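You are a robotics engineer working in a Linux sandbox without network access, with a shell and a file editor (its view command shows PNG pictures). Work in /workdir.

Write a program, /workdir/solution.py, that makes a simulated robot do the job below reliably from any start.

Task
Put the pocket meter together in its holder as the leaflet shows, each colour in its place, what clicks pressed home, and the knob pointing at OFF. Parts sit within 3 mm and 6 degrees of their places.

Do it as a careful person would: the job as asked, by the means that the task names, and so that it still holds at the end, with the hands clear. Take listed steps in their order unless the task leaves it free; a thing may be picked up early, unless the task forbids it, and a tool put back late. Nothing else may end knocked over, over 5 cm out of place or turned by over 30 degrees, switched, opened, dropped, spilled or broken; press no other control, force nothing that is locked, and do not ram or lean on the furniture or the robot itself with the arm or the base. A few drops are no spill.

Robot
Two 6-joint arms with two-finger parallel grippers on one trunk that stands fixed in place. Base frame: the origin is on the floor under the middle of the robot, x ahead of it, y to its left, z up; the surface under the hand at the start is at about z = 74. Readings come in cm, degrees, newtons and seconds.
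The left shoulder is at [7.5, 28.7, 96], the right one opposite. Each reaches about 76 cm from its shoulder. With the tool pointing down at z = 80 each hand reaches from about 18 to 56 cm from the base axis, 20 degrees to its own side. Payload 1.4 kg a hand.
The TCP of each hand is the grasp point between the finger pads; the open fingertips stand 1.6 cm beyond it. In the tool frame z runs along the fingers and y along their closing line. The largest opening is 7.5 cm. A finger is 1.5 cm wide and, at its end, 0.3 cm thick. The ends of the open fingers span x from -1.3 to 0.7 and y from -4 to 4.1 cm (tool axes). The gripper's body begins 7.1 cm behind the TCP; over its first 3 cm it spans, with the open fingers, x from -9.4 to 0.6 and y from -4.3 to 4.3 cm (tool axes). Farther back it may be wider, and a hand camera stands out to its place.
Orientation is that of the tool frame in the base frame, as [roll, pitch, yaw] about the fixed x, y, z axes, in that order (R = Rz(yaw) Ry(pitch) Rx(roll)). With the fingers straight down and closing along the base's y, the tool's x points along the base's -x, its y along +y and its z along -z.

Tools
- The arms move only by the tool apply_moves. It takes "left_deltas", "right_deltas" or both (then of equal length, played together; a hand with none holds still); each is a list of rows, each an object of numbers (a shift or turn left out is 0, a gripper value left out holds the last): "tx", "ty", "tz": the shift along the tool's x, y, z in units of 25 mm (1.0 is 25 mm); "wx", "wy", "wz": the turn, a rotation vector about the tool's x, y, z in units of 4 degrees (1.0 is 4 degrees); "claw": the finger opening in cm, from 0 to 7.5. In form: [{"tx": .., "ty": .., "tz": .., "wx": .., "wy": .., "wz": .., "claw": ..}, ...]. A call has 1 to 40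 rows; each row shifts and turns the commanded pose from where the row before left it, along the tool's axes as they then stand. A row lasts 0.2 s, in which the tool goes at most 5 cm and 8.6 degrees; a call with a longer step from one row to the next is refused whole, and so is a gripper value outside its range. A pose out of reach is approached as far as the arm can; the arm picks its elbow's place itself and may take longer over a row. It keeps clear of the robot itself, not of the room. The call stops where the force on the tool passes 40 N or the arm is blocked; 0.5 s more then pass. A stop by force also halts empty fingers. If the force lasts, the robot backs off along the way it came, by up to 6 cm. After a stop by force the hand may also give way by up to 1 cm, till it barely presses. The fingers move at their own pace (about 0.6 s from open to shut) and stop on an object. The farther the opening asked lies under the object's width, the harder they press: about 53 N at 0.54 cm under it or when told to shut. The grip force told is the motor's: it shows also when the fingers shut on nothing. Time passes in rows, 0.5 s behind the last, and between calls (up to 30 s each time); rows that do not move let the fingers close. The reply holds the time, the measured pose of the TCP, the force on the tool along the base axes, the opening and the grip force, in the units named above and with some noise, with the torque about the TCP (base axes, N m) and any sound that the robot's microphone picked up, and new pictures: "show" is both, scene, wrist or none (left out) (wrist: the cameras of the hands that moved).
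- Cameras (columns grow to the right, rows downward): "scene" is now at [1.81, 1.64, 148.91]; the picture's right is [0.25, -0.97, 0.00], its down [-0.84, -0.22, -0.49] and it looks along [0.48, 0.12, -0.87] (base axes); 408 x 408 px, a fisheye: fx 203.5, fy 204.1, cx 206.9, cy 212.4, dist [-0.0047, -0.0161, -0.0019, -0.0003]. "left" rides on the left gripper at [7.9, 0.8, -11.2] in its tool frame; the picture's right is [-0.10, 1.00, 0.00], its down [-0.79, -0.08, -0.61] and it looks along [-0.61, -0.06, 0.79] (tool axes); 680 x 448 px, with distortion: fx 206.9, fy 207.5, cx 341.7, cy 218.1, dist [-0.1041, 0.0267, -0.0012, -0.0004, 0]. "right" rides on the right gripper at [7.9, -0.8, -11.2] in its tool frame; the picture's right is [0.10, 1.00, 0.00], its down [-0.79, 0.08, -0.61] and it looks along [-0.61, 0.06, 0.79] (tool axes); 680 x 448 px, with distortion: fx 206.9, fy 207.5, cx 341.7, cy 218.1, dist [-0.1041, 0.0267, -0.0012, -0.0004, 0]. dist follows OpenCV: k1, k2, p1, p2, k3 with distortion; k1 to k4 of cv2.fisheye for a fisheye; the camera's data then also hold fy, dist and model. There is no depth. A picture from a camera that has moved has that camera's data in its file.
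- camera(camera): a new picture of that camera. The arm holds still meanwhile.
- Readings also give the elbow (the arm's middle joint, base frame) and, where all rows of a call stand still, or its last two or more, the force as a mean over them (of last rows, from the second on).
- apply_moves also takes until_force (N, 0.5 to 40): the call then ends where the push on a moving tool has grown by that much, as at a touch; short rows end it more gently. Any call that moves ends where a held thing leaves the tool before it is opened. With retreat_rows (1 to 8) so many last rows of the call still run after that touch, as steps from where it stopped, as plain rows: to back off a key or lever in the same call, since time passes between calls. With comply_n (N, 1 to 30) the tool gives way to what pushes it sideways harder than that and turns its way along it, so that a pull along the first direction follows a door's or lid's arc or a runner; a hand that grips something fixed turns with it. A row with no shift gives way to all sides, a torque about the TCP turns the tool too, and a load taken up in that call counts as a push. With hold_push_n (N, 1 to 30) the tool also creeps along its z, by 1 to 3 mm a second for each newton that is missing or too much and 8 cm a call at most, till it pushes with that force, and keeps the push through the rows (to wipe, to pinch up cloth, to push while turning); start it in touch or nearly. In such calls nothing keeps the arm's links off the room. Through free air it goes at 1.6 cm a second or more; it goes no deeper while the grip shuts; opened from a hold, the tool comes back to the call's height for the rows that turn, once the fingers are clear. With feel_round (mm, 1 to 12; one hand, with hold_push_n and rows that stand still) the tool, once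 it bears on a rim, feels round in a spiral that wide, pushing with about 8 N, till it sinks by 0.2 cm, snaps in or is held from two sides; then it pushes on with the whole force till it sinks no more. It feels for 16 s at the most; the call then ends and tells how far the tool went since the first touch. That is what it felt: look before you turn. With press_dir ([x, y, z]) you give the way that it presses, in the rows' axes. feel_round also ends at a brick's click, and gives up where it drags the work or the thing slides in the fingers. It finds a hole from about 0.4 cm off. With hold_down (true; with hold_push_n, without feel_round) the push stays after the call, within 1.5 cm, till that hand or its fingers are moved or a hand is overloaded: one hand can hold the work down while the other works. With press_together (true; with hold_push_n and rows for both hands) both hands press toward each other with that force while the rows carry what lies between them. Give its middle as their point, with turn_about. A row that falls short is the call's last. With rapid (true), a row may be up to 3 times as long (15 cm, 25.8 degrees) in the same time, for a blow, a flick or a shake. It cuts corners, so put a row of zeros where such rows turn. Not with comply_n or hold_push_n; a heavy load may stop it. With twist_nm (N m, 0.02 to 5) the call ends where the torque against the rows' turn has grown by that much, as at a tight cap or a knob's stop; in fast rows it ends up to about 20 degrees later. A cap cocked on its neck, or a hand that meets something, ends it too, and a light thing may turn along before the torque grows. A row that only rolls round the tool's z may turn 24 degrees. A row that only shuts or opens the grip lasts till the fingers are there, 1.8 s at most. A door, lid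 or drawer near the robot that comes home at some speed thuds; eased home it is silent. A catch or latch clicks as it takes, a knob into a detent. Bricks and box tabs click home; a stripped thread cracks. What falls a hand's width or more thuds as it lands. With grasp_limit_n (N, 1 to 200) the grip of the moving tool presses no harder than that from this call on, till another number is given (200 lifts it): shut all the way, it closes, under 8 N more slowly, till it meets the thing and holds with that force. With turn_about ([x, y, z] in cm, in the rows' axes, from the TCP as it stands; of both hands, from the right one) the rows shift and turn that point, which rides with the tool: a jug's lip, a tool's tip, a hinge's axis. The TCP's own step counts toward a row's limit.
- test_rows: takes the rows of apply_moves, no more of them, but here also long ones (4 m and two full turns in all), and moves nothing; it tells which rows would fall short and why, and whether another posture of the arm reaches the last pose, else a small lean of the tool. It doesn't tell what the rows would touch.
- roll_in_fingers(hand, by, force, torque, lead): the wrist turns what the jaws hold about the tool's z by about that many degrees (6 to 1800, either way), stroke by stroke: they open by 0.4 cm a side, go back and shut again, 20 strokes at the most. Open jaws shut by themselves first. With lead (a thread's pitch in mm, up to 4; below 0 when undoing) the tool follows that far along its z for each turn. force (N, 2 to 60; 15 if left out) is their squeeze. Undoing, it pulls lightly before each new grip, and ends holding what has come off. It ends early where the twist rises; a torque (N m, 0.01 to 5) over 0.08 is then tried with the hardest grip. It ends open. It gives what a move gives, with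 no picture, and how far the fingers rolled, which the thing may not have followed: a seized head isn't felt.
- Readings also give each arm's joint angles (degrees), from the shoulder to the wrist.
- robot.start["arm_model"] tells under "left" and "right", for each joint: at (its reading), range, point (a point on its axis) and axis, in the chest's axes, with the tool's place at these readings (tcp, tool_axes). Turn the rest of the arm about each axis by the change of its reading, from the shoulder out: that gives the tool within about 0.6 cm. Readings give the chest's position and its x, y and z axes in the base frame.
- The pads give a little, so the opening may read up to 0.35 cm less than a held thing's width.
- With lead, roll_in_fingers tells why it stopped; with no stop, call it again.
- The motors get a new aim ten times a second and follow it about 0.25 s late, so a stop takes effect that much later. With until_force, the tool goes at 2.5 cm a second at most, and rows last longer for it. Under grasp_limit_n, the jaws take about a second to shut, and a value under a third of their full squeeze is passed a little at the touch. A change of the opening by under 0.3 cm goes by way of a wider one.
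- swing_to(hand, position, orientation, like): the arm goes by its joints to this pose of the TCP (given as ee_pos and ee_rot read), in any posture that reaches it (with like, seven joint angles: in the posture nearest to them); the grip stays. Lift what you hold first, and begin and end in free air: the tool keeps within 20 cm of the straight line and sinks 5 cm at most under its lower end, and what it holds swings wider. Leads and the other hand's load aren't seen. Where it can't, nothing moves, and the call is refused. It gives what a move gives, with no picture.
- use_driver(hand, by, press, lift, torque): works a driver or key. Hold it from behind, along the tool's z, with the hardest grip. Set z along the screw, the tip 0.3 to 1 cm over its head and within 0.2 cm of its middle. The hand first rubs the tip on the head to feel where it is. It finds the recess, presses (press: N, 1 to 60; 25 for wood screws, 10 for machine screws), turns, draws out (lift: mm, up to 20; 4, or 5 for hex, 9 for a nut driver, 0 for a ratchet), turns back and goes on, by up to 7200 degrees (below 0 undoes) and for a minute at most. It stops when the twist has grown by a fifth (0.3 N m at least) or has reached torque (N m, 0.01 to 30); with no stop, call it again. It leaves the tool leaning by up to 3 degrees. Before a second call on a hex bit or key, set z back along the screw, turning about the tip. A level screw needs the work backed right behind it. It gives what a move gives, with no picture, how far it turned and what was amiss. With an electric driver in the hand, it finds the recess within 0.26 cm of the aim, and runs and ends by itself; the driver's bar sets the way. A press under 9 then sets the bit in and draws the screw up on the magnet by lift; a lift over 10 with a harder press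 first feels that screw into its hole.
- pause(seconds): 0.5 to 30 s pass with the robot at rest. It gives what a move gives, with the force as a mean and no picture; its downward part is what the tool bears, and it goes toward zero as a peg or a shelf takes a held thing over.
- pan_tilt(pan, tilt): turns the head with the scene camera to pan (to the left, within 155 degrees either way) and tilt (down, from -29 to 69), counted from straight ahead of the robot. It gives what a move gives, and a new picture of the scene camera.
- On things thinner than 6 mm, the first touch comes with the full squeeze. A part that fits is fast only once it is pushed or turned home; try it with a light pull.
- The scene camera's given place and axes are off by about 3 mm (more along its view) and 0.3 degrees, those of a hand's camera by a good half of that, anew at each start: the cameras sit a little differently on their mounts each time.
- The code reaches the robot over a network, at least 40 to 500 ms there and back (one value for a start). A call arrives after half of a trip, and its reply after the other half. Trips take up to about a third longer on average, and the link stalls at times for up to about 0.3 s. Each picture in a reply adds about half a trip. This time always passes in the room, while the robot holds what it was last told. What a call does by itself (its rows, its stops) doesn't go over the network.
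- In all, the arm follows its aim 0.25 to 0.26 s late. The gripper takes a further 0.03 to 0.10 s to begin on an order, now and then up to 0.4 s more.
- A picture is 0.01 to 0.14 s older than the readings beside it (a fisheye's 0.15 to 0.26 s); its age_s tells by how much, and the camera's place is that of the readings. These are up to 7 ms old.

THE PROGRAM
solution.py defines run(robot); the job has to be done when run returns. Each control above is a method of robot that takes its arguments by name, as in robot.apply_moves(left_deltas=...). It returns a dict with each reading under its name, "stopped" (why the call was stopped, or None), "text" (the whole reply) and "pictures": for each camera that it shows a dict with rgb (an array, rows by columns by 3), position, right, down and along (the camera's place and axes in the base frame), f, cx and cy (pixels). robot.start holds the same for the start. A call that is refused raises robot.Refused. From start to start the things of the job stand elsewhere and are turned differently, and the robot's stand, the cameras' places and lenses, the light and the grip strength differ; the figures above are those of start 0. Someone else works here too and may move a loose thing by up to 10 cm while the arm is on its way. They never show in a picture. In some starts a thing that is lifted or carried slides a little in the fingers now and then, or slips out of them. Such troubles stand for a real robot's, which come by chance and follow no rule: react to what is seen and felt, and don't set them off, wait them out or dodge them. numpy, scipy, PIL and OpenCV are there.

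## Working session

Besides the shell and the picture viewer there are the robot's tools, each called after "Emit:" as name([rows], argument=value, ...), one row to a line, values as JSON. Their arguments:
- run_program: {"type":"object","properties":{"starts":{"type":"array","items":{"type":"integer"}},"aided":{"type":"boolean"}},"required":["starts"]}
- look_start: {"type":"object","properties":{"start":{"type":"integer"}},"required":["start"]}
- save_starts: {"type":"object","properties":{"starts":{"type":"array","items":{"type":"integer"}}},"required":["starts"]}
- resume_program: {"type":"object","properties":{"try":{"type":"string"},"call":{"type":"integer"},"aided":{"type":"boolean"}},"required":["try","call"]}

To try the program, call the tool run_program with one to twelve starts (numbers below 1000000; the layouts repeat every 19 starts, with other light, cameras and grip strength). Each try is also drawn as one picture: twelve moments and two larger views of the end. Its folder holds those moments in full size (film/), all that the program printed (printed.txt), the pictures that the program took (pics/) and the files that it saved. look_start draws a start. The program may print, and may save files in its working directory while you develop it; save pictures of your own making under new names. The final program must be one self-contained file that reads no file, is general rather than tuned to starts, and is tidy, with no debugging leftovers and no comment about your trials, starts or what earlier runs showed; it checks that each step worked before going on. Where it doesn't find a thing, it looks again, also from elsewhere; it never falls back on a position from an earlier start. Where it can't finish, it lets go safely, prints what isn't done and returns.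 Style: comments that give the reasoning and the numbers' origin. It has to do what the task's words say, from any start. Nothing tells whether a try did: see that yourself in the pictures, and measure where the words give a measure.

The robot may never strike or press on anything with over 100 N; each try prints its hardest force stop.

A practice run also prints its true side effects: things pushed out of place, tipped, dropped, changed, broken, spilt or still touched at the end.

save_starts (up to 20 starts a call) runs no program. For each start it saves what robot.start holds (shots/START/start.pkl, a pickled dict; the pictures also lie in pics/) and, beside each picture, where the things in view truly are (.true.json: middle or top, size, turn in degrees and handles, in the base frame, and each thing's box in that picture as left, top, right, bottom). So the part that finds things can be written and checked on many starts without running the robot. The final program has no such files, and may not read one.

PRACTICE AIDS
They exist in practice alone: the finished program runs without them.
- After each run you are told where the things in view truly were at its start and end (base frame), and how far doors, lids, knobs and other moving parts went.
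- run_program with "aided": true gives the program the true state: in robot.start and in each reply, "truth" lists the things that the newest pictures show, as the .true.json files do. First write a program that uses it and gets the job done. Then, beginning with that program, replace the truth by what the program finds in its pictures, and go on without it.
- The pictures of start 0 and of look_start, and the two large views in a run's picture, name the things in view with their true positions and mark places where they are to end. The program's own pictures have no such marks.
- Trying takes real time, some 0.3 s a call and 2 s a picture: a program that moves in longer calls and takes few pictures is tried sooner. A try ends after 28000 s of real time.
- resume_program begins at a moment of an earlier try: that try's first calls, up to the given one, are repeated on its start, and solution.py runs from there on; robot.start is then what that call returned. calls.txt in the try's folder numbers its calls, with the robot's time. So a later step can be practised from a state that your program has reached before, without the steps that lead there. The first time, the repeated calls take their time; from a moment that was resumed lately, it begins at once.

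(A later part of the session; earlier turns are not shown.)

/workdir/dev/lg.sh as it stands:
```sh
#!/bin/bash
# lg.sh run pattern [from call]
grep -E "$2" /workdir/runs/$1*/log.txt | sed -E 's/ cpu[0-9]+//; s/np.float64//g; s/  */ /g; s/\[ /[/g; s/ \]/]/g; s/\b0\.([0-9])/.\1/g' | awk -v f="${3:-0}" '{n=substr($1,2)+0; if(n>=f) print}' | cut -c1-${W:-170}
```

Emit:
run_program(starts=[353,356,357,358,359,360,361,362,364,365,366,367])

```text
start 353: the program ran to its end; ended at 530 s after 335 calls; force stops 0; side effects: none; picture: runs/046_start353/film.png
truly, at the start (base frame, cm): meter board middle [50.1, 8.2, 77.1], turned -97.0 degrees; display block middle [50.9, -25.8, 76.0], turned 103.0 degrees; switch rotor middle [51.1, -13.4, 75.5], turned -97.0 degrees; block battery middle [57.3, -14.4, 75.6], turned -97.0 degrees; white fuse middle [40.6, -15.1, 75.9], turned -97.0 degrees; orange fuse middle [41.1, -11.1, 75.9], turned -97.0 degrees; white button middle [41.4, -23.8, 75.5], turned -150.0 degrees; meter front shell middle [51.1, 16.9, 75.7], turned -97.0 degrees; range knob middle [45.6, -17.4, 75.9], turned 120.0 degrees; black socket collar middle [38.5, -24.8, 75.3], turned 79.0 degrees; red socket collar middle [40.6, -20.1, 75.3], turned -163.0 degrees; meter back shell middle [48.5, -2.0, 75.8], turned -90.0 degrees; parts board middle [50.6, 12.7, 74.9], turned -97.0 degrees; parts board middle [48.5, -18.1, 75.0], turned -97.0 degrees; folded grey t-shirt middle [46.9, -48.7, 76.9], turned -89.0 degrees; folded grey t-shirt middle [47.6, -48.4, 74.9], turned -91.0 degrees
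truly, at the end (base frame, cm): meter board middle [48.5, -2.0, 77.9], turned -90.0 degrees; display block middle [52.7, -2.1, 77.5], turned 90.0 degrees; switch rotor middle [49.1, -2.0, 77.5], turned -83.0 degrees; white button middle [55.1, -0.8, 78.3], turned -134.0 degrees; black button middle [55.1, -3.4, 78.3], turned 118.0 degrees; meter front shell middle [48.5, -2.0, 77.7], turned -90.0 degrees; range knob middle [49.1, -2.0, 79.0], turned -90.0 degrees; black socket collar middle [41.9, -0.7, 79.1], turned 108.0 degrees; red socket collar middle [41.9, -3.3, 79.1], turned -150.0 degrees; folded grey t-shirt middle [46.9, -48.7, 76.9], turned -89.0 degrees; folded grey t-shirt middle [47.6, -48.4, 74.9], turned -91.0 degrees; remote control middle [34.5, -70.5, 74.8], turned -88.0 degrees; mended tuner middle [50.3, -70.0, 74.9], turned -2.0 degrees; green plug middle [60.7, 54.4, 74.6], turned 90.0 degrees
The meter is together, with the knob at OFF.

start 356: the program ran to its end; ended at 578 s after 298 calls; force stops 0; side effects: none; picture: runs/046_start356/film.png
truly, at the start (base frame, cm): meter board middle [38.1, 20.9, 77.1], turned -75.0 degrees; display block middle [36.0, -8.8, 75.5], turned -2.0 degrees; switch rotor middle [35.9, -0.6, 75.5], turned -91.0 degrees; block battery middle [43.2, -6.2, 75.6], turned -152.0 degrees; white fuse middle [25.7, -6.6, 75.9], turned -87.0 degrees; orange fuse middle [25.6, -2.6, 75.9], turned -87.0 degrees; white button middle [25.5, -15.2, 75.5], turned -87.0 degrees; black button middle [43.7, -16.1, 75.5], turned 151.0 degrees; meter front shell middle [35.8, 29.3, 75.7], turned -75.0 degrees; range knob middle [36.3, -13.7, 76.0], turned -87.0 degrees; black socket collar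 middle [30.6, -2.4, 75.3], turned -52.0 degrees; red socket collar middle [30.8, -16.8, 75.3], turned 130.0 degrees; parts board middle [34.0, -8.3, 75.0], turned -87.0 degrees; meter back shell middle [43.5, 8.0, 75.8], turned -90.0 degrees; folded grey t-shirt middle [41.9, -38.7, 76.9], turned -89.0 degrees; parts board middle [36.9, 25.2, 74.9], turned -75.0 degrees
truly, at the end (base frame, cm): meter board middle [43.4, 8.0, 77.9], turned -90.0 degrees; display block middle [47.6, 8.0, 77.5], turned 90.0 degrees; white button middle [50.0, 9.3, 78.3], turned -43.0 degrees; black button middle [50.0, 6.7, 78.3], turned -179.0 degrees; meter front shell middle [43.5, 8.0, 77.7], turned -90.0 degrees; range knob middle [44.1, 8.0, 79.0], turned -90.0 degrees; black socket collar middle [36.9, 9.3, 79.1], turned -44.0 degrees; red socket collar middle [36.9, 6.7, 79.1], turned 160.0 degrees; remote control middle [29.5, -60.5, 74.8], turned -88.0 degrees; folded grey t-shirt middle [41.9, -38.7, 76.9], turned -89.0 degrees; folded grey t-shirt middle [42.6, -38.4, 74.9], turned -91.0 degrees; mended tuner middle [45.3, -60.0, 74.9], turned -2.0 degrees; parts board middle [36.9, 25.2, 74.9], turned -75.0 degrees; battery pack middle [55.7, -63.0, 74.8], turned -94.0 degrees
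The meter is together, with the knob at OFF.

start 357: the program ran to its end; ended at 709 s after 466 calls; force stops 0; side effects: none; picture: runs/046_start357/film.png
truly, at the start (base frame, cm): meter board middle [38.6, 24.6, 77.1], turned -107.0 degrees; display block middle [39.9, -10.4, 75.5], turned -154.0 degrees; switch rotor middle [49.0, -5.6, 75.5], turned -95.0 degrees; block battery middle [48.0, 4.6, 75.6], turned 41.0 degrees; white fuse middle [32.7, -2.4, 75.9], turned -81.0 degrees; orange fuse middle [32.0, 1.5, 75.9], turned -81.0 degrees; white button middle [35.2, -4.6, 75.5], turned 64.0 degrees; black button middle [50.5, -1.0, 75.5], turned 140.0 degrees; meter front shell middle [41.1, 32.9, 75.7], turned -107.0 degrees; range knob middle [40.2, -4.7, 75.9], turned 145.0 degrees; black socket collar middle [36.3, 0.0, 75.3], turned 20.0 degrees; red socket collar middle [44.8, -1.9, 75.3], turned -52.0 degrees; remote control middle [34.5, -55.5, 74.8], turned -88.0 degrees; parts board middle [39.9, 28.9, 74.9], turned -107.0 degrees; folded grey t-shirt middle [46.9, -33.7, 76.9], turned -89.0 degrees; folded grey t-shirt middle [47.6, -33.4, 74.9], turned -91.0 degrees
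truly, at the end (base frame, cm): meter board middle [48.5, 13.1, 77.9], turned -90.0 degrees; display block middle [52.7, 13.1, 77.5], turned -90.0 degrees; white button middle [55.1, 14.4, 78.3], turned 95.0 degrees; black button middle [55.1, 11.8, 78.3], turned 156.0 degrees; meter front shell middle [48.5, 13.1, 77.7], turned -90.0 degrees; range knob middle [49.1, 13.1, 79.0], turned -90.0 degrees; black socket collar middle [41.9, 14.4, 79.1], turned 35.0 degrees; red socket collar middle [41.9, 11.8, 79.1], turned -33.0 degrees; remote control middle [34.5, -55.5, 74.8], turned -88.0 degrees; parts board middle [39.9, 28.9, 74.9], turned -107.0 degrees; folded grey t-shirt middle [46.9, -33.7, 76.9], turned -89.0 degrees; folded grey t-shirt middle [47.6, -33.4, 74.9], turned -91.0 degrees; mended tuner middle [50.4, -55.0, 74.9], turned -2.0 degrees
The meter is together, with the knob at OFF.

start 358: the program ran to its end; ended at 669 s after 324 calls; force stops 0; side effects: none; picture: runs/046_start358/film.png
truly, at the start (base frame, cm): meter board middle [28.9, 18.8, 77.1], turned -106.0 degrees; display block middle [45.6, -9.5, 75.5], turned 177.0 degrees; switch rotor middle [33.0, -5.1, 75.5], turned 178.0 degrees; block battery middle [43.9, -3.9, 75.6], turned 133.0 degrees; white fuse middle [28.0, -6.7, 75.9], turned -85.0 degrees; orange fuse middle [27.6, -2.7, 75.9], turned -85.0 degrees; white button middle [28.1, -15.3, 75.5], turned -85.0 degrees; black button middle [31.0, -16.0, 75.5], turned 101.0 degrees; meter front shell middle [31.3, 27.2, 75.7], turned -106.0 degrees; range knob middle [37.8, -1.5, 75.9], turned 67.0 degrees; black socket collar middle [32.3, -10.8, 75.3], turned 18.0 degrees; red socket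 collar middle [38.7, -6.6, 75.3], turned 155.0 degrees; parts board middle [30.1, 23.1, 74.9], turned -106.0 degrees; parts board middle [36.3, -7.9, 75.0], turned -85.0 degrees; meter back shell middle [38.5, 8.0, 75.8], turned -90.0 degrees; folded grey t-shirt middle [36.9, -38.7, 76.9], turned -89.0 degrees
truly, at the end (base frame, cm): display block middle [42.7, 8.0, 77.5], turned 90.0 degrees; white button middle [45.2, 9.3, 78.3], turned -55.0 degrees; black button middle [45.2, 6.7, 78.3], turned 129.0 degrees; meter front shell middle [38.5, 8.0, 77.7], turned -90.0 degrees; range knob middle [39.1, 8.0, 79.0], turned -90.0 degrees; black socket collar middle [31.9, 9.3, 79.1], turned 48.0 degrees; red socket collar middle [31.9, 6.7, 79.1], turned 155.0 degrees; folded grey t-shirt middle [36.9, -38.7, 76.9], turned -89.0 degrees; remote control middle [24.5, -60.5, 74.8], turned -88.0 degrees; folded grey t-shirt middle [37.6, -38.4, 74.9], turned -91.0 degrees; mended tuner middle [40.4, -60.0, 74.9], turned -2.0 degrees; parts board middle [30.1, 23.1, 74.9], turned -106.0 degrees; battery pack middle [50.7, -63.0, 74.8], turned -94.0 degrees
The meter is together, with the knob at OFF.

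start 359: the program ran to its end; ended at 511 s after 306 calls; force stops 0; side effects: none; picture: runs/046_start359/film.png
truly, at the start (base frame, cm): meter board middle [48.6, 13.5, 77.1], turned -88.0 degrees; display block middle [58.0, -14.1, 75.5], turned 40.0 degrees; switch rotor middle [47.0, -6.0, 75.5], turned -172.0 degrees; block battery middle [57.7, -5.4, 75.6], turned -94.0 degrees; white fuse middle [41.2, -9.5, 75.9], turned -94.0 degrees; orange fuse middle [41.5, -5.5, 75.9], turned -94.0 degrees; white button middle [37.6, -19.1, 75.5], turned -93.0 degrees; black button middle [45.8, -12.2, 75.5], turned 115.0 degrees; meter front shell middle [48.3, 22.1, 75.7], turned -88.0 degrees; range knob middle [51.4, -11.9, 75.9], turned 100.0 degrees; black socket collar middle [53.3, -4.8, 75.3], turned -25.0 degrees; red socket collar middle [46.1, -15.8, 75.3], turned -18.0 degrees; meter back shell middle [48.5, 3.0, 75.8], turned -90.0 degrees; parts board middle [48.4, 17.9, 74.9], turned -88.0 degrees; parts board middle [49.2, -12.0, 75.0], turned -94.0 degrees; folded grey t-shirt middle [46.9, -43.7, 76.9], turned -89.0 degrees
truly, at the end (base frame, cm): meter board middle [48.5, 3.0, 77.9], turned -90.0 degrees; display block middle [52.7, 3.0, 77.5], turned 90.0 degrees; switch rotor middle [49.1, 3.0, 77.5], turned -157.0 degrees; white button middle [55.1, 4.3, 78.3], turned -63.0 degrees; black button middle [55.1, 1.7, 78.3], turned 130.0 degrees; meter front shell middle [48.5, 3.0, 77.7], turned -90.0 degrees; range knob middle [49.1, 3.0, 79.0], turned -91.0 degrees; black socket collar middle [41.9, 4.3, 79.1], turned -10.0 degrees; red socket collar middle [41.9, 1.7, 79.1], turned 24.0 degrees; folded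 grey t-shirt middle [46.9, -43.7, 76.9], turned -89.0 degrees; remote control middle [34.5, -65.5, 74.8], turned -88.0 degrees; folded grey t-shirt middle [47.6, -43.4, 74.9], turned -91.0 degrees; mended tuner middle [50.3, -65.0, 74.9], turned -2.0 degrees
The meter is together, with the knob at OFF.

start 360: the program ran to its end; ended at 498 s after 305 calls; force stops 0; side effects: none; picture: runs/046_start360/film.png
truly, at the start (base frame, cm): meter board middle [40.3, 20.5, 77.1], turned -108.0 degrees; display block middle [44.2, -11.6, 75.5], turned 172.0 degrees; switch rotor middle [38.9, -5.8, 75.5], turned 27.0 degrees; block battery middle [46.0, -5.1, 75.6], turned -100.0 degrees; white fuse middle [29.4, -4.9, 75.9], turned -100.0 degrees; orange fuse middle [30.1, -0.9, 75.9], turned -100.0 degrees; white button middle [28.5, -13.6, 75.5], turned -46.0 degrees; black button middle [34.6, -9.6, 75.5], turned 69.0 degrees; meter front shell middle [42.9, 28.8, 75.7], turned -108.0 degrees; range knob middle [38.0, -14.1, 76.0], turned -100.0 degrees; black socket collar middle [44.8, -15.0, 75.3], turned 78.0 degrees; red socket collar middle [34.6, -3.8, 75.3], turned 113.0 degrees; parts board middle [37.1, -8.3, 75.0], turned -100.0 degrees; meter back shell middle [43.5, 8.0, 75.8], turned -90.0 degrees; parts board middle [41.6, 24.8, 74.9], turned -108.0 degrees; folded grey t-shirt middle [41.9, -38.7, 76.9], turned -89.0 degrees
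truly, at the end (base frame, cm): meter board middle [43.5, 8.0, 77.9], turned -90.0 degrees; display block middle [47.6, 8.0, 77.5], turned -90.0 degrees; white button middle [50.1, 9.3, 78.3], turned -17.0 degrees; black button middle [50.1, 6.7, 78.3], turned 100.0 degrees; meter front shell middle [43.5, 8.0, 77.7], turned -90.0 degrees; range knob middle [44.1, 8.0, 79.0], turned -90.0 degrees; black socket collar middle [36.9, 9.3, 79.1], turned 110.0 degrees; red socket collar middle [36.9, 6.7, 79.1], turned 127.0 degrees; remote control middle [29.5, -60.5, 74.8], turned -88.0 degrees; folded grey t-shirt middle [41.9, -38.7, 76.9], turned -89.0 degrees; folded grey t-shirt middle [42.6, -38.4, 74.9], turned -91.0 degrees; mended tuner middle [45.3, -60.0, 74.9], turned -2.0 degrees; parts board middle [41.6, 24.8, 74.9], turned -108.0 degrees; battery pack middle [55.7, -63.0, 74.8], turned -94.0 degrees
The meter is together, with the knob at OFF.

start 361: the program ran to its end; ended at 535 s after 323 calls; force stops 0; side effects: none; picture: runs/046_start361/film.png
truly, at the start (base frame, cm): meter board middle [52.6, 20.1, 77.1], turned -84.0 degrees; display block middle [54.9, -2.5, 75.5], turned 58.0 degrees; switch rotor middle [48.6, -9.7, 75.5], turned -81.0 degrees; block battery middle [44.7, -3.9, 75.6], turned -67.0 degrees; white fuse middle [39.8, -8.0, 75.9], turned -87.0 degrees; orange fuse middle [39.6, -4.0, 75.9], turned -87.0 degrees; white button middle [37.3, -10.8, 75.5], turned -28.0 degrees; black button middle [42.1, -10.2, 75.5], turned -180.0 degrees; meter front shell middle [51.6, 28.8, 75.7], turned -84.0 degrees; range knob middle [50.5, -14.8, 76.0], turned -87.0 degrees; black socket collar middle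 [58.8, -9.1, 75.3], turned 147.0 degrees; red socket collar middle [54.2, -16.9, 75.3], turned -162.0 degrees; parts board middle [48.1, -9.5, 75.0], turned -87.0 degrees; meter back shell middle [48.5, 8.0, 75.8], turned -90.0 degrees; folded grey t-shirt middle [46.9, -38.7, 76.9], turned -89.0 degrees; folded grey t-shirt middle [47.6, -38.4, 74.9], turned -91.0 degrees
truly, at the end (base frame, cm): meter board middle [48.5, 8.1, 77.9], turned -90.0 degrees; display block middle [52.7, 8.1, 77.5], turned 90.0 degrees; switch rotor middle [49.1, 8.1, 77.5], turned -66.0 degrees; white button middle [55.1, 9.4, 78.3], turned 2.0 degrees; black button middle [55.1, 6.8, 78.3], turned -150.0 degrees; meter front shell middle [48.5, 8.1, 77.7], turned -90.0 degrees; range knob middle [49.1, 8.1, 79.0], turned -90.0 degrees; black socket collar middle [41.9, 9.4, 79.1], turned 178.0 degrees; red socket collar middle [41.9, 6.8, 79.1], turned -119.0 degrees; remote control middle [34.5, -60.5, 74.8], turned -88.0 degrees; folded grey t-shirt middle [46.9, -38.7, 76.9], turned -89.0 degrees; folded grey t-shirt middle [47.6, -38.4, 74.9], turned -91.0 degrees; mended tuner middle [50.4, -60.0, 74.9], turned -2.0 degrees; parts board middle [52.1, 24.6, 74.9], turned -84.0 degrees
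The meter is together, with the knob at OFF.

start 362: the program ran to its end; ended at 586 s after 317 calls; force stops 0; side effects: none; picture: runs/046_start362/film.png
truly, at the start (base frame, cm): meter board middle [34.3, 15.0, 77.1], turned -107.0 degrees; display block middle [45.8, -17.9, 75.5], turned -96.0 degrees; switch rotor middle [36.4, -8.2, 75.5], turned -29.0 degrees; block battery middle [47.9, -8.1, 75.6], turned 68.0 degrees; white fuse middle [30.1, -9.8, 75.9], turned -96.0 degrees; orange fuse middle [30.5, -5.8, 75.9], turned -96.0 degrees; white button middle [40.6, -14.7, 75.5], turned 62.0 degrees; black button middle [26.3, -19.4, 75.5], turned 36.0 degrees; meter front shell middle [36.9, 23.3, 75.7], turned -107.0 degrees; range knob middle [32.5, -18.0, 75.9], turned -45.0 degrees; black socket collar middle [37.3, -14.1, 75.3], turned -175.0 degrees; red socket collar middle [28.0, -16.3, 75.3], turned 21.0 degrees; parts board middle [38.1, -12.6, 75.0], turned -96.0 degrees; parts board middle [35.7, 19.3, 74.9], turned -107.0 degrees; meter back shell middle [43.5, 3.0, 75.8], turned -90.0 degrees; folded grey t-shirt middle [41.9, -43.7, 76.9], turned -89.0 degrees
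truly, at the end (base frame, cm): meter board middle [43.4, 2.9, 77.9], turned -90.0 degrees; display block middle [47.6, 2.9, 77.5], turned -90.0 degrees; white button middle [50.0, 4.2, 78.3], turned 77.0 degrees; black button middle [50.0, 1.6, 78.3], turned 66.0 degrees; meter front shell middle [43.5, 3.0, 77.7], turned -90.0 degrees; range knob middle [44.1, 3.0, 79.0], turned -90.0 degrees; black socket collar middle [36.9, 4.3, 79.1], turned -160.0 degrees; red socket collar middle [36.9, 1.7, 79.1], turned 34.0 degrees; folded grey t-shirt middle [41.9, -43.7, 76.9], turned -89.0 degrees; folded grey t-shirt middle [42.6, -43.4, 74.9], turned -91.0 degrees; remote control middle [29.5, -65.5, 74.8], turned -88.0 degrees; mended tuner middle [45.3, -65.0, 74.9], turned -2.0 degrees; parts board middle [35.7, 19.3, 74.9], turned -107.0 degrees; battery pack middle [55.7, -68.0, 74.8], turned -94.0 degrees; parts board middle [38.1, -12.6, 75.0], turned -96.0 degrees
The meter is together, with the knob at OFF.

start 364: the program ran to its end; ended at 471 s after 300 calls; force stops 0; side effects: none; picture: runs/046_start364/film.png
truly, at the start (base frame, cm): meter board middle [41.2, 27.0, 77.1], turned -104.0 degrees; display block middle [51.7, -11.2, 75.5], turned 10.0 degrees; switch rotor middle [51.0, -6.8, 75.5], turned 7.0 degrees; block battery middle [43.1, -0.4, 75.6], turned 59.0 degrees; white fuse middle [33.9, -1.8, 75.9], turned -88.0 degrees; orange fuse middle [33.8, 2.2, 75.9], turned -88.0 degrees; white button middle [33.6, -10.4, 75.5], turned -88.0 degrees; black button middle [33.5, -6.2, 75.5], turned -88.0 degrees; meter front shell middle [43.3, 35.4, 75.7], turned -104.0 degrees; range knob middle [44.4,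 -9.0, 76.0], turned -88.0 degrees; black socket collar middle [36.8, -10.5, 75.3], turned -164.0 degrees; red socket collar middle [51.9, 3.5, 75.3], turned 53.0 degrees; meter back shell middle [38.5, 13.0, 75.8], turned -90.0 degrees; parts board middle [42.2, -3.5, 75.0], turned -88.0 degrees; parts board middle [42.3, 31.4, 74.9], turned -104.0 degrees; folded grey t-shirt middle [36.9, -33.7, 76.9], turned -89.0 degrees
truly, at the end (base frame, cm): meter board middle [38.4, 13.1, 77.9], turned -90.0 degrees; display block middle [42.7, 13.0, 77.5], turned 90.0 degrees; white button middle [45.0, 14.4, 78.3], turned -58.0 degrees; black button middle [45.0, 11.8, 78.3], turned -58.0 degrees; meter front shell middle [38.5, 13.1, 77.7], turned -90.0 degrees; range knob middle [39.1, 13.1, 79.0], turned -90.0 degrees; black socket collar middle [31.9, 14.3, 79.1], turned -138.0 degrees; red socket collar middle [31.9, 11.7, 79.1], turned 25.0 degrees; remote control middle [24.5, -55.5, 74.8], turned -88.0 degrees; folded grey t-shirt middle [36.9, -33.7, 76.9], turned -89.0 degrees; mended tuner middle [40.4, -55.0, 74.9], turned -2.0 degrees; folded grey t-shirt middle [37.6, -33.4, 74.9], turned -91.0 degrees; parts board middle [42.3, 31.4, 74.9], turned -104.0 degrees; battery pack middle [50.7, -58.0, 74.8], turned -94.0 degrees; meter back shell middle [38.5, 13.1, 75.8], turned -90.0 degrees
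The meter is together, with the knob at OFF.

start 365: the program ran to its end; ended at 594 s after 319 calls; force stops 0; side effects: none; picture: runs/046_start365/film.png
truly, at the start (base frame, cm): meter board middle [41.2, 22.3, 77.1], turned -87.0 degrees; display block middle [42.6, -11.9, 75.5], turned 36.0 degrees; switch rotor middle [32.5, 1.1, 75.5], turned -14.0 degrees; block battery middle [41.8, -0.7, 75.6], turned -90.0 degrees; white fuse middle [25.4, -3.3, 75.9], turned -90.0 degrees; orange fuse middle [25.4, 0.7, 75.9], turned -90.0 degrees; white button middle [28.1, -7.2, 75.5], turned 160.0 degrees; black button middle [22.9, -10.5, 75.5], turned -32.0 degrees; meter front shell middle [40.8, 31.0, 75.7], turned -87.0 degrees; range knob middle [35.7, -8.3, 75.9], turned 35.0 degrees; black socket collar middle [37.8, -4.3, 75.3], turned -3.0 degrees; red socket collar middle [34.0, -4.5, 75.3], turned 77.0 degrees; parts board middle [33.6, -5.4, 75.0], turned -90.0 degrees; meter back shell middle [38.5, 13.0, 75.8], turned -90.0 degrees; parts board middle [41.0, 26.8, 74.9], turned -87.0 degrees; folded grey t-shirt middle [36.9, -33.7, 76.9], turned -89.0 degrees
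truly, at the end (base frame, cm): meter board middle [38.4, 13.0, 77.9], turned -90.0 degrees; display block middle [42.6, 13.0, 77.5], turned 90.0 degrees; white button middle [45.0, 14.3, 78.3], turned -154.0 degrees; black button middle [45.0, 11.7, 78.3], turned 29.0 degrees; meter front shell middle [38.5, 13.0, 77.7], turned -90.0 degrees; range knob middle [39.1, 13.0, 79.0], turned -89.0 degrees; black socket collar middle [31.9, 14.3, 79.1], turned 9.0 degrees; red socket collar middle [31.9, 11.7, 79.1], turned 91.0 degrees; remote control middle [24.5, -55.5, 74.8], turned -88.0 degrees; folded grey t-shirt middle [36.9, -33.7, 76.9], turned -89.0 degrees; mended tuner middle [40.3, -55.0, 74.9], turned -2.0 degrees; folded grey t-shirt middle [37.6, -33.4, 74.9], turned -91.0 degrees; parts board middle [41.0, 26.8, 74.9], turned -87.0 degrees; battery pack middle [50.7, -58.0, 74.8], turned -94.0 degrees; meter back shell middle [38.5, 13.0, 75.8], turned -90.0 degrees
Pressed and seen in place, but with no click heard: orange fuse.
The meter is together, with the knob at OFF.

start 366: the program ran to its end; ended at 540 s after 317 calls; force stops 0; side effects: none; picture: runs/046_start366/film.png
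truly, at the start (base frame, cm): meter board middle [46.4, 24.9, 77.1], turned -97.0 degrees; display block middle [58.2, -13.0, 75.5], turned -167.0 degrees; switch rotor middle [47.6, -0.8, 75.5], turned 138.0 degrees; block battery middle [55.9, -3.4, 75.6], turned 0.0 degrees; white fuse middle [42.4, -2.8, 75.9], turned -91.0 degrees; orange fuse middle [42.4, 1.2, 75.9], turned -91.0 degrees; white button middle [46.0, 3.6, 75.5], turned -67.0 degrees; black button middle [41.5, 3.7, 75.5], turned -173.0 degrees; meter front shell middle [47.4, 33.6, 75.7], turned -97.0 degrees; range knob middle [52.5, -10.4, 76.0], turned -91.0 degrees; black socket collar middle [41.7, -5.2, 75.3], turned 92.0 degrees; red socket collar middle [53.5, 2.8, 75.3], turned 129.0 degrees; parts board middle [46.9, 29.4, 74.9], turned -97.0 degrees; remote control middle [39.5, -55.5, 74.8], turned -88.0 degrees; meter back shell middle [53.5, 13.0, 75.8], turned -90.0 degrees; folded grey t-shirt middle [51.9, -33.7, 76.9], turned -89.0 degrees
truly, at the end (base frame, cm): meter board middle [53.5, 13.0, 77.9], turned -91.0 degrees; display block middle [57.7, 13.0, 77.5], turned -90.0 degrees; white button middle [60.1, 14.2, 78.3], turned -37.0 degrees; black button middle [60.1, 11.6, 78.3], turned -155.0 degrees; meter front shell middle [53.5, 13.0, 77.7], turned -90.0 degrees; range knob middle [54.1, 13.0, 79.0], turned -91.0 degrees; black socket collar middle [46.9, 14.3, 79.1], turned 123.0 degrees; red socket collar middle [46.9, 11.7, 79.1], turned 142.0 degrees; remote control middle [39.5, -55.5, 74.8], turned -88.0 degrees; folded grey t-shirt middle [51.9, -33.7, 76.9], turned -89.0 degrees; parts board middle [46.9, 29.4, 74.9], turned -97.0 degrees; folded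 grey t-shirt middle [52.6, -33.4, 74.9], turned -91.0 degrees; mended tuner middle [55.3, -55.0, 74.9], turned -2.0 degrees
The meter is together, with the knob at OFF.

start 367: the program ran to its end; ended at 479 s after 269 calls; force stops 0; side effects: none; picture: runs/046_start367/film.png
truly, at the start (base frame, cm): meter board middle [37.5, 27.3, 77.1], turned -102.0 degrees; display block middle [50.2, -7.5, 75.5], turned -82.0 degrees; switch rotor middle [37.7, -10.5, 75.5], turned 128.0 degrees; block battery middle [49.0, 1.7, 75.6], turned -82.0 degrees; white fuse middle [33.1, -3.2, 75.9], turned -82.0 degrees; orange fuse middle [32.6, 0.7, 75.9], turned -82.0 degrees; white button middle [42.3, -4.4, 75.5], turned -91.0 degrees; black button middle [45.5, -2.1, 75.5], turned -164.0 degrees; meter front shell middle [39.3, 35.8, 75.7], turned -102.0 degrees; range knob middle [44.2, -9.3, 76.0], turned -82.0 degrees; black socket collar middle [38.5, 3.6, 75.3], turned -33.0 degrees; red socket collar middle [38.1, -5.0, 75.3], turned -82.0 degrees; parts board middle [41.5, -4.1, 75.0], turned -82.0 degrees; meter back shell middle [38.5, 13.0, 75.8], turned -90.0 degrees; parts board middle [38.4, 31.7, 74.9], turned -102.0 degrees; folded grey t-shirt middle [36.9, -33.7, 76.9], turned -89.0 degrees
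truly, at the end (base frame, cm): meter board middle [38.4, 13.0, 77.9], turned -90.0 degrees; display block middle [42.7, 13.0, 77.5], turned -90.0 degrees; white button middle [45.0, 14.3, 78.3], turned -60.0 degrees; black button middle [45.0, 11.7, 78.3], turned -152.0 degrees; meter front shell middle [38.5, 13.0, 77.7], turned -90.0 degrees; range knob middle [39.1, 13.0, 79.0], turned -90.0 degrees; black socket collar middle [31.9, 14.3, 79.1], turned -19.0 degrees; red socket collar middle [31.9, 11.7, 79.1], turned -67.0 degrees; remote control middle [24.5, -55.5, 74.8], turned -88.0 degrees; folded grey t-shirt middle [36.9, -33.7, 76.9], turned -89.0 degrees; mended tuner middle [40.4, -55.0, 74.9], turned -2.0 degrees; folded grey t-shirt middle [37.6, -33.4, 74.9], turned -91.0 degrees; parts board middle [38.4, 31.7, 74.9], turned -102.0 degrees; battery pack middle [50.7, -58.0, 74.8], turned -94.0 degrees; meter back shell middle [38.5, 13.0, 75.8], turned -90.0 degrees
The meter is together, with the knob at OFF.
```

```bash
cd /workdir && export OMP_NUM_THREADS=1 OPENBLAS_NUM_THREADS=1 && python dev/odd.py 046 | cut -c1-220
```

```text
== 353
   battery@16 r30 find19:battery merit .51 score .73 247 [54.29 -19.42 74.81]
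   white fuse@78 r30 SLID97:.46>.57[.04 .02 .05 .43 -1. .63] in(0.5) p7(-1.3) h0.6 p12(-4.1)*
== 356
== 357
   white fuse@72 l24 
   white button@121 l16 SLID133:.4>.62[-.03 -0. -.08 -.03 -.11 -.01] in(-1.5)*
   display@196 l16 <BACK display> in(-0.5)
== 358
   white button@103 l16 SLID119:.36>.59[-.03 0. -.08 -0. -.02 -.02] in(-0.8)*
   red collar@255 l16 in(3.4) in(3.5) in(3.5) in(-1.3) p7(-1.6) h-1.0 p12(-2.2)
   red collar@305 r8 p7(-1.9)*
== 359
   battery@14 r41 SLID31:.43>.53[-.15 -0. -.11 .21 -4.82 .19] in(4.3) p7(2.4) h6.1 p12(-3.5)*
   red collar@282 r8 SLID294:.34>.58[.02 .01 .18 .07 .36 .07] in(-2.5)*
== 360
   battery@12 r16 find15:battery merit .38 score .69 216 [43.33 -4.23 74.8]
   battery@15 r16 SLID28:.14>.46[.04 .01 .31 .34 -1.33 .45] in(3.9) p7(2.2) h4.7 p12(0.8) p17(-5.1)*
== 361
   white button@122 l16 SLID133:.38>.59[-.02 0. -.07 -0. .05 -.01] in(-1.7) p7(-4.0)*
   black button@147 l24 SLID161:.29>.67[-.08 -.01 -.16 -.04 -.11 -.02] in(-1.9)*
== 362
   white button@133 l24 SLID147:.46>.75[-.05 0. -.1 .04 .08 .04] in(-1.6)*
   knob@249 r16 find253:knob merit .74 score .87 140 [35.92 -17.18 74.79]
== 364
   red collar@267 l16 in(2.7) in(-1.6) p7(-2.6)*
== 365
   orange fuse@77 l0 in(1.5) p7(-0.2) h-1.0 p12(-2.2) p17(-2.6) p22(-3.5)
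   orange fuse@104 l24 p7(-1.3) p12(-1.9) p17(-2.8) p22(-5.6)
   white button@123 l16 SLID134:.47>.68[-.03 .01 -.08 .06 .06 -.02] in(-1.0)*
   display@187 l24 find192:display merit .54 score .84 249 [40.63 -6.13 74.8]
== 366
   white fuse@61 l30 in(0.4) p7(-1.4) SLID83:.42>.57[-.06 .01 -.1 -.54 .06 -.97] h2.4 p12(-4.0)*
   white button@115 l24 
   white button@121 l24 find126:rotor nothing in(-2.0)*
   black button@143 l30 in(-3.0)* find168:rotor merit .88 score .95 119 [56.29 -1.01 74.8]
== 367
   battery@12 l16 find18:battery merit .42 score .58 196 [50.02 -.65 74.8]
```

```bash
cd /workdir && W=170 dev/lg.sh 046_start365 'PLAN|press|SIDE| in |height|shut|INTERR|heard' | awk '/PLAN orange/{p=1} /PLAN white button/{p=0} p'; echo; W=150 dev/lg.sh 046_start357 'PLAN|SIDE|INTERR|BACK|NOT|CAME|RESTORE| in '
```

```text
[77 152s] PLAN orange fuse True ('left', (13.1), 'yaw', 0, 0, 'lean', 0, 1.0, (-.14, 0, 0), array([35.8, 12.4, 77.2]))
[86 167s] shut .49 .6 57.6
[93 180s] in [-.02 .03 .15 .1 .15 -.4] [-3.2, 1.1, 4.4] .56 False
[94 182s] press7 [.02 .08 -.02 .28 .06 -.4] [.5, -.1, 7.9] .56 False
[95 182s] height -.1
[96 184s] press12 [.02 .1 -.22 .38 .1 -.39] [.8, -.1, 15.9] .56 False
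[97 186s] press17 [.02 .11 -.26 .41 .1 -.4] [.5, -.3, 18.6] .56 False
[98 188s] press22 [-.05 .18 -.35 .55 .15 -.39] [.9, -.4, 23.9] .56 False
[104 200s] SIDE orange fuse 66 .74 [-.04 -.02 -1.1] True
[104 200s] PLAN orange fuse True ('left', (5.9), 'yaw', 359, 359, 'lean', 24, 1.0, (-.07, 0, 0), array([35.8, 12.4, 77.2]))
[112 217s] shut .53 .6 23.9
[114 220s] press7 [-.16 .07 -.13 .23 .86 -.12] [.1, .2, 8.1] .53 False
[115 222s] press12 [-.22 .11 -.19 .36 1.04 -.22] [-.1, .7, 13.6] .53 False
[116 224s] press17 [-.32 .19 -.28 .55 1.28 -.21] [-.8, .9, 19.5] .53 False
[117 226s] press22 [-.63 .4 -.56 .92 1.82 -.21] [-.7, .0, 24.0] .53 False
[123 237s] SIDE orange fuse 63 .79 [-.04 -.03 -.34] True

[14 31s] PLAN battery True ('left', (2.6), 'yaw', 41, 270, 'lean', 8, 1.0, (0, 0, 0), array([46.3, 13.9, 74.8]))
[36 81s] in [-.04 -.03 .36 -.03 .79 -.13] [-4.8, 1.6, 5.7] 2.6 False
[43 90s] PLAN board True ('left', (.2), 'yaw', 329, 345, 'lean', 8, 1.0, (0, 0, 0), array([49.3, 13.9, 76.6]))
[68 126s] in [-.06 -.02 -.07 .3 .5 .11] [-4.9, 2.0, 4.4] .77 False
[72 131s] PLAN white fuse True ('left', (6.2), 'yaw', 10, 0, 'lean', 24, 1.0, (-.14, 0, 0), array([45.8, 15.1, 77.2]))
[78 142s] PLAN white fuse True ('left', (7.4), 'yaw', 10, 0, 'lean', 8, 1.0, (-.14, 0, 0), array([45.8, 15.1, 77.2]))
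[97 171s] in [-.05 .07 .17 -.05 .27 -.21] [-2.9, 1.2, 4.2] .54 False
[102 178s] PLAN orange fuse True ('left', (7.4), 'yaw', 11, 0, 'lean', 8, 1.0, (-.14, 0, 0), array([45.8, 12.6, 77.2]))
[116 202s] in [-.09 .08 .14 .19 .31 .04] [-3.0, 1.8, 5.3] .5 False
[121 209s] PLAN white button True ('left', (.6), 'yaw', 315, 345, 'lean', 16, 1.0, (0, 0, 0), array([55.8, 15.2, 77.7]))
[141 242s] in [-.12 .02 -.15 .5 .42 .02] [-5.4, 2.1, 4.0] .99 True
[144 246s] PLAN black button True ('left', (1.1), 'yaw', 330, 345, 'lean', 24, 1.0, (0, 0, 0), array([55.8, 12.6, 77.7]))
[166 280s] in [.06 0. -.19 -.16 -.09 -.13] [-5.1, 2.9, 3.3] 1.03 True
[169 283s] PLAN rotor True ('left', (1.8), 'yaw', 315, 345, 'lean', 24, 1.0, (0, 0, 0), array([49.8, 13.9, 76.8]))
[192 320s] in [.04 -.04 -.1 .5 .2 -.15] [-4.5, 1.8, 4.4] 1.48 False
[196 325s] PLAN display True ('left', (1.3), 'yaw', 296, 0, 'lean', 16, 1.0, (0, 0, 0), array([53.5, 13.9, 76.8]))
[298 450s] BACK display
[327 490s] in [-.02 -0. -.05 -.74 -.27 .25] [-1.2, 1.8, 15.6] 4.31 False
[330 493s] PLAN display True ('left', (.3), 'yaw', 316, 0, 'lean', 16, 1.0, (0, 0, 0), array([53.5, 14. , 76.8]))
[357 534s] in [-.18 -0. -.06 .17 -.13 .04] [-3.3, 1.3, 7.4] 4.33 False
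[361 539s] PLAN front shell True ('left', (.3), 'yaw', 344, 0, 'lean', 8, 1.0, (0, 0, 0), array([49.3, 13.9, 76.8]))
[389 582s] in [-.04 -.02 .05 .09 .76 .13] [-2.4, 1.1, 4.5] 5.97 False
[394 589s] PLAN knob True ('left', (1.8), 'yaw', 236, 0, 'lean', 8, 1.0, (0, 0, 0), array([49.9, 13.9, 78.]))
[412 624s] in [-.04 .05 -.11 -.12 .51 -.04] [-5.5, 1.7, 3.4] .78 True
[415 627s] PLAN black collar True ('left', (.1), 'yaw', 315, 330, 'lean', 8, 1.0, (0, 0, 0), array([42.7, 15.2, 78.7]))
[434 658s] in [.01 -.04 -.14 .27 .13 -.05] [-2.5, 1.6, 3.9] 1.49 True
[437 662s] PLAN red collar True ('left', (.1), 'yaw', 315, 330, 'lean', 16, 1.0, (0, 0, 0), array([42.7, 12.6, 78.7]))
[460 696s] in [.11 -.07 -.19 .4 .44 .02] [-3.7, 1.0, 3.4] 1.47 True
```

```bash
cd /workdir && W=170 dev/lg.sh 046_start357 'PLAN|shut|grip |load|look|down' 196 | awk '/^\[2[6-9]/{exit} {print}'; echo; W=190 dev/lg.sh 046_start357 'trim|follow' 212 | head -24 | cut -c1-130; echo;  W=170 dev/lg.sh 046_start357 'PLAN|shut|grip |load|look|down' 72 | head -8; echo; W=170 dev/lg.sh 046_start358 'PLAN|shut|grip |load| in |press|height|SEAT' 255
```

```text
[196 325s] look left doubt 2.04 score .74 off [.04 .23 -.01 .07 -.02 .25] {}
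[196 325s] PLAN display True ('left', (1.3), 'yaw', 296, 0, 'lean', 16, 1.0, (0, 0, 0), array([53.5, 13.9, 76.8]))
[199 330s] look left doubt 3.82 score .84 off [-.03 .15 -.28 .23 .08 -.04] {}
[201 333s] look left doubt 2.43 score .79 off [.03 .05 -.04 .1 -.1 -.02] {}
[202 335s] down [.2 -.11 .29 -.48 -.36 .16]
[210 347s] shut 4.31 4.4 21.8
[211 347s] look left doubt 1.29 score .78 off [.02 .02 -.02 -.01 .1 .01] {}
[211 347s] grip slip [-.11 -0. .08 0. -.02 0.] fit [-.04 -0. -0. -.11 .65 .27] dz [.09 .02 -0. .67 .18 -.03]
[214 354s] look left doubt 3.73 score .8 off [-.09 -.08 .06 -.04 -.29 .01] {}
[214 354s] load .67 [.01 0. 0. .01 -.04 .01] .68 [-.04 0. .09 .08 -.16 .11] 
[216 357s] look left doubt 1.62 score .81 off [-0. -.02 .05 -.06 -.06 -.03] {}
[216 357s] load .64 [.01 0. -0. .04 -.11 .11] .65 [.04 0. -.05 .12 -.29 .21] 
[218 359s] look left doubt 1.18 score .82 off [-.01 .01 -0. .03 -.09 0.] {}
[218 359s] load .65 [-0. 0. -0. .04 -.09 .13] .65 [-.01 0. -0. .09 -.53 .22] 
[220 361s] look left doubt 1.17 score .82 off [-.01 .01 .02 -.02 -.05 0.] {}
[220 361s] load .66 [0. -0. -0. 0. -.09 -.01] .67 [.03 -0. -.05 .04 -.29 .03] 
[222 364s] look left doubt 1.16 score .82 off [-0. -.02 -0. -.05 -.01 -.02] {}
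[222 364s] load .66 [0. -0. -0. .01 -.08 .02] .66 [.03 -0. -.05 .04 -.26 .06] 
[224 366s] look left doubt 1.16 score .83 off [.01 .02 .02 .03 -.05 .02] {}
[224 366s] load .66 [-0. -0. -0. 0. -.07 .01] .66 [.02 -0. -.04 .03 -.22 .04] 
[226 368s] look left doubt 1.16 score .82 off [-.01 0. -0. 0. -.02 .01] {}
[226 368s] load .66 [0. 0. -0. .01 -.04 .01] .66 [.03 0. -.05 .03 -.02 -0.] 
[228 370s] look left doubt 1.16 score .82 off [-.02 -.02 -.05 -.04 .02 -.03] {}
[228 370s] load .68 [0. -0. -0. -.01 -.05 -.01] .68 [.03 0. -.05 -.06 -.05 -.04] 
[230 373s] look left doubt 1.16 score .82 off [.05 .02 .05 .04 -.08 .02] {}
[230 373s] load .67 [0. 0. -0. .02 -.02 .02] .67 [.03 0. -.04 .03 .05 -.02] 
[232 375s] look left doubt 1.16 score .81 off [-.02 .01 .02 .01 0. .01] {}
[232 375s] load .67 [0. 0. -0. .01 -0. .02] .66 [.03 0. -.05 -.02 .12 -.06] 
[234 377s] look left doubt 1.23 score .82 off [.01 -0. -.01 0. -.02 -0.] {}
[234 377s] load .66 [-0. -0. -0. .01 -.02 .04] .65 [.03 -0. -.05 .02 0. .08] 
[236 380s] look left doubt 1.18 score .82 off [-0. -0. -0. -.01 -.01 -0.] {}
[236 380s] load .67 [0. 0. -0. 0. -0. -.05] .67 [.03 0. -.04 -.04 .15 -.14] 
[238 382s] look left doubt 1.16 score .82 off [.01 0. .04 -.02 -.02 0.] {}
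[238 382s] load .67 [0. -0. -0. 0. -.02 -.02] .67 [.04 0. -.06 -.03 .13 -.13] 
[240 384s] look left doubt 1.16 score .83 off [-0. -0. 0. -0. -.02 -0.] {}
[240 384s] load .68 [0. 0. -0. .01 -.02 .02] .67 [.04 0. -.06 .01 .09 -.02] 
[242 386s] look left doubt 1.16 score .82 off [-.01 .01 -.08 .04 .06 -0.] {}
[242 386s] load .67 [0. 0. -0. .01 -.04 .01] .68 [.04 -0. -.07 .08 .02 .14] 
[244 388s] look left doubt 1.16 score .83 off [.03 .02 .06 .02 -.06 .03] {}
[244 388s] load .68 [-0. -0. -0. .01 -.03 -.01] .68 [.04 0. -.06 -.01 .07 -.06] 
[246 391s] look left doubt 1.16 score .83 off [.01 0. .01 0. -0. 0.] {}
[246 391s] load .69 [0. 0. -0. 0. -.02 -.05] .68 [.05 0. -.07 -.01 .16 -.13] 
[248 393s] look left doubt 1.16 score .83 off [.02 -.01 -.01 -0. -.01 -.01] {}
[248 393s] load .69 [0. -0. -0. -0. -.04 .01] .68 [.05 -0. -.07 .04 .03 .05] 
[250 395s] look left doubt 1.16 score .83 off [-.01 .01 .01 -.03 -.01 -0.] {}
[250 395s] load .68 [0. -0. -0. -0. -.04 -0.] .69 [.04 -0. -.06 .08 -0. .19] 
[252 398s] look left doubt 1.17 score .83 off [.01 -.01 -.04 -0. .01 0.] {}
[252 398s] load .68 [0. 0. -0. .02 -.01 -.03] .67 [.04 0. -.05 .06 .12 -.02] 
[254 400s] look left doubt 1.17 score .83 off [.01 .02 .01 .05 -.01 .02] {}
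[254 400s] load .69 [-0. 0. -0. .01 -.02 -.02] .69 [.03 0. -.05 -.02 .06 .01] 
[256 402s] look left doubt 1.16 score .83 off [-.05 -.01 -.06 -.04 .07 -.03] {}
[256 402s] load .7 [-0. -0. -0. 0. -.03 .04] .69 [.03 -0. -.05 .07 -.05 .21] 
[258 404s] look left doubt 1.26 score .83 off [.05 .02 .07 .02 -.07 .02] {}
[258 404s] load .67 [-0. 0. -0. .01 -.06 0.] .66 [.02 0. -.04 .02 -.19 .07] 

[212 350s] follow left 6 step [0. -1.1 -1.3 2.4 0. 0.] miss [0. .59 -.42 .11 .11 -.01] sag [-.02 -.43 -.17 -.08 -.08 -.03] drag [.
[213 354s] follow left 17 step [-29.01 -12.29 12.64 .13 10.09 34.23] miss [.17 .16 -.54 .39 .17 .04] sag [-.02 -.31 -.25 -.06 -.08
[215 357s] follow left 5 step [0. 2.91 3.22 -6.53 0. 0.] miss [0. .51 1.61 -.74 -.09 -0.] sag [.02 -.28 -.36 .02 -.04 -.02] drag [
[217 359s] follow left 4 step [0. .8 1.17 -.39 0. 0.] miss [0. 1.08 .58 .22 0. -0.] sag [.02 -.18 -.2 -.13 -.04 -.02] drag [0. .27
[219 361s] follow left 4 step [0. 1.32 0. .64 0. 0.] miss [0. 1.03 .51 .24 -.01 0.] sag [.02 -.02 -.08 -.09 -.04 -.02] drag [0. .3
[221 364s] follow left 4 step [0. 1.27 0. .54 0. 0.] miss [0. 1.27 -0. .54 -.08 -0.] sag [.02 .14 -.08 -.04 -.04 -.02] drag [0. .4
[223 366s] follow left 4 step [0. 1.39 0. .77 -.2 0.] miss [0. 1.31 .12 .68 -.13 .01] sag [.02 .3 -.08 .11 -.04 -.02] drag [0. .56
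[225 368s] follow left 4 step [0. 1.45 0. .89 -.2 0.] miss [0. 1.26 .38 .56 -.2 0.] sag [.02 .46 -.08 .24 -.07 -.02] drag [0. .65 
[227 370s] follow left 3 step [0. 0. 0. 0. 0. 0.] miss [0. .08 -.01 -0. -.08 -.01] sag [.02 .62 -.08 .36 -.13 -.02] drag [0. .75 -
[229 373s] follow left 4 step [0. 1.5 0. .92 -.27 0.] miss [0. 1.41 .03 .86 -.16 -0.] sag [.02 .62 -.08 .36 -.13 -.02] drag [0. .7
[231 375s] follow left 4 step [0. 1.45 0. .88 -.21 0.] miss [0. 1.25 .35 .63 -.22 0.] sag [.02 .78 -.08 .52 -.16 -.02] drag [0. .8
[233 377s] follow left 4 step [0. 1.35 0. .66 -.23 0.] miss [0. .55 1.62 -.82 -.22 -0.] sag [.02 .94 -.08 .64 -.23 -.02] drag [0. 
[235 380s] follow left 4 step [0. .54 1.71 -.79 -.23 0.] miss [0. 1.03 .73 .13 -.24 0.] sag [.02 1.03 -.08 .48 -.29 -.02] drag [0.
[237 382s] follow left 4 step [0. 1.09 .61 0. -.23 0.] miss [0. .99 .69 -.03 -.23 -0.] sag [.02 1.03 .06 .51 -.36 -.02] drag [0. 1
[239 384s] follow left 4 step [0. 1.06 .66 0. -.22 0.] miss [0. 1.19 .37 .3 -.23 0.] sag [.02 1.03 .2 .51 -.42 -.02] drag [0. 1.2 
[241 386s] follow left 3 step [0. 0. 0. 0. 0. 0.] miss [0. .12 -.01 -.02 .01 -0.] sag [.02 1.03 .27 .51 -.49 -.02] drag [0. 1.29 .
[243 388s] follow left 4 step [0. 1.12 .53 .52 -.23 .17] miss [0. .98 .63 .45 -.15 .17] sag [.02 1.03 .27 .51 -.49 -.02] drag [0. 
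[245 391s] follow left 4 step [0. 1.07 .61 .48 -.2 .17] miss [0. .99 .72 .38 -.19 .16] sag [.02 1.03 .4 .6 -.52 .04] drag [0. 1.39
[247 393s] follow left 4 step [0. 1.03 .69 .41 -.2 0.] miss [0. 1.3 .18 .81 -.19 -0.] sag [.02 1.03 .54 .67 -.58 .09] drag [0. 1.4
[249 395s] follow left 4 step [0. 1.32 0. .9 -.22 0.] miss [0. 1.16 .29 .67 -.22 0.] sag [.02 1.03 .58 .83 -.64 .09] drag [0. 1.55
[251 398s] follow left 4 step [0. 1.28 0. .81 -.21 0.] miss [0. .97 .71 .12 -.2 -0.] sag [.02 1.03 .58 .97 -.7 .09] drag [0. 1.55 
[253 400s] follow left 4 step [0. .94 .91 0. -.18 0.] miss [0. 1.25 .23 .62 -.11 .01] sag [.02 1.03 .58 .99 -.76 .09] drag [0. 1.5
[255 402s] follow left 3 step [0. 0. 0. 0. 0. 0.] miss [0. .09 -.03 .07 -.09 -0.] sag [.02 1.03 .63 .99 -.78 .09] drag [0. 1.55 .3
[257 404s] follow left 4 step [0. 1.89 -.93 1.46 -.23 0.] miss [0. .82 1.04 -.33 -.11 -0.] sag [.02 1.03 .63 .99 -.78 .09] drag [0

[72 131s] look left doubt 2.09 score .75 off [.04 .07 -.01 -.03 .01 .11] {}
[72 131s] PLAN white fuse True ('left', (6.2), 'yaw', 10, 0, 'lean', 24, 1.0, (-.14, 0, 0), array([45.8, 15.1, 77.2]))
[75 136s] look left doubt 4.41 score .79 off [-.12 .39 -.29 .5 0. -.11] {}
[77 139s] look left doubt 2.04 score .74 off [-.03 .02 -.01 -0. -.07 -.12] {'board': (.45, 233)}
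[78 142s] down [.22 -.42 .48 -.63 -.64 -.29]
[78 142s] PLAN white fuse True ('left', (7.4), 'yaw', 10, 0, 'lean', 8, 1.0, (-.14, 0, 0), array([45.8, 15.1, 77.2]))
[81 146s] look left doubt 3.68 score .84 off [-.04 .1 -.12 .33 0. .07] {}
[83 148s] look left doubt 2.1 score .86 off [.01 .04 -.03 .03 -.1 -.08] {}

[255 529s] SEAT black collar True .84 111 [.01 0. -.01 0. -.01 -0.] .84 [.03 .02 -.06 -.46 -1.05 -.05]
[255 529s] PLAN red collar True ('left', (.1), 'yaw', 315, 315, 'lean', 16, 1.0, (0, 0, 0), array([31.6, 6.7, 78.6]))
[263 552s] shut 1.49 1.56 24.7
[264 552s] grip slip [-.03 -0. -.06 -0. -.06 0.] fit [-.17 -.01 -.01 -.07 .59 .02] dz [.18 -.05 .03 .46 .43 .09]
[267 558s] load .88 [-.01 -0. -0. -.01 .03 0.] .88 [-0. -.01 -.03 -.04 -.06 -.02] 
[269 561s] load .72 [-.01 -0. -0. -.01 .01 0.] .72 [-0. -.01 -.02 -.06 -.3 .01] 
[272 565s] load .74 [-0. -0. -0. -0. -.01 -0.] .75 [0. -0. -.01 -.03 -.25 0.] 
[273 569s] in [-.05 .1 .34 .59 .31 -.24] [-2.4, 2.4, 7.2] 1.49 False
[275 571s] load .69 [-0. -0. -0. -0. -.01 -0.] .7 [0. -0. -.01 -.03 -.35 -.02] 
[277 574s] load .81 [0. -0. -0. -0. -.02 0.] .81 [0. -0. -0. -.05 -.3 -.1] 
[278 578s] in [-.14 .09 .35 1. 1.03 -.32] [-3.1, 1.9, 5.9] 1.48 False
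[280 580s] load .72 [0. -0. -0. -.01 -.03 0.] .73 [.01 -0. -.01 -0. -.39 .01] 
[288 593s] load .78 [-0. -0. -0. -0. -.02 -0.] .78 [0. -0. -.01 -.03 -.33 -.14] 
[289 597s] in [-.11 .05 .35 1.62 1.71 -.34] [-2.1, 1.0, 7.0] 1.48 False
[291 599s] load .71 [0. -0. -0. 0. -.03 -0.] .71 [0. 0. -.01 .02 -.49 -.11] 
[293 602s] load .78 [-0. -0. -0. 0. -.01 -0.] .78 [0. -0. -0. .01 -.2 -.07] 
[297 608s] load .8 [0. -0. -0. .01 -.01 -0.] .8 [0. -0. -.01 .05 -.15 .01] 
[298 612s] in [.01 -.03 -.13 .43 .29 -.2] [-1.5, 1.3, 5.2] 1.48 False
[299 614s] press7 [.03 -0. -.16 .62 .34 -.17] [.8, -.1, 8.1] 1.48 False
[300 614s] load .87 [-.01 -0. -0. -0. 0. -0.] .87 [-0. -.01 -.02 -.03 -.12 .07] 
[300 614s] height -.1
[301 618s] press12 [-.01 .06 -.22 .79 .4 -.24] [.9, -.7, 12.1] 1.48 False
[305 623s] SEAT red collar False .87 107 [.06 -.02 .04 .05 .08 -0.] .87 [.09 -.03 -.01 1.1 .62 .16]
[305 623s] PLAN red collar True ('right', (.1), 'yaw', 60, 60, 'lean', 8, 1.0, (0, 0, 0), array([31.7, 6.7, 78.7]))
[315 649s] shut 1.49 1.56 23.9
[316 649s] grip slip [-.11 0. -.03 0. -.07 -0.] fit [-.01 -.01 0. -.04 .43 -0.] dz [.05 -.03 -.01 -.34 .42 -.02]
[317 652s] press7 [.01 -.05 -.19 -.56 .89 .2] [.7, 2.0, 12.6] 1.49 True
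[321 657s] SEAT red collar True .75 100 [0. .01 -.01 -.02 -.01 -0.] .8 [.02 .01 -.1 -3.03 .83 -.06]
[323 662s] SEAT front shell True .91 358 [-.01 -.02 .05 .14 -.08 -.23] .91 [-.01 -.03 .07 .08 -.06 -.22]
[323 662s] SEAT knob True .86 164 [.01 -0. -.02 -.02 .01 .24] .85 [.01 .01 -.06 .08 .18 .82]
[323 662s] SEAT black collar True .86 102 [.01 0. -0. 0. 0. -0.] .8 [0. .01 -.02 -.2 .52 .11]
[323 662s] SEAT red collar True .67 105 [0. .01 0. .03 -.02 -0.] .66 [.01 .04 -0. 2.37 .63 -.04]
```

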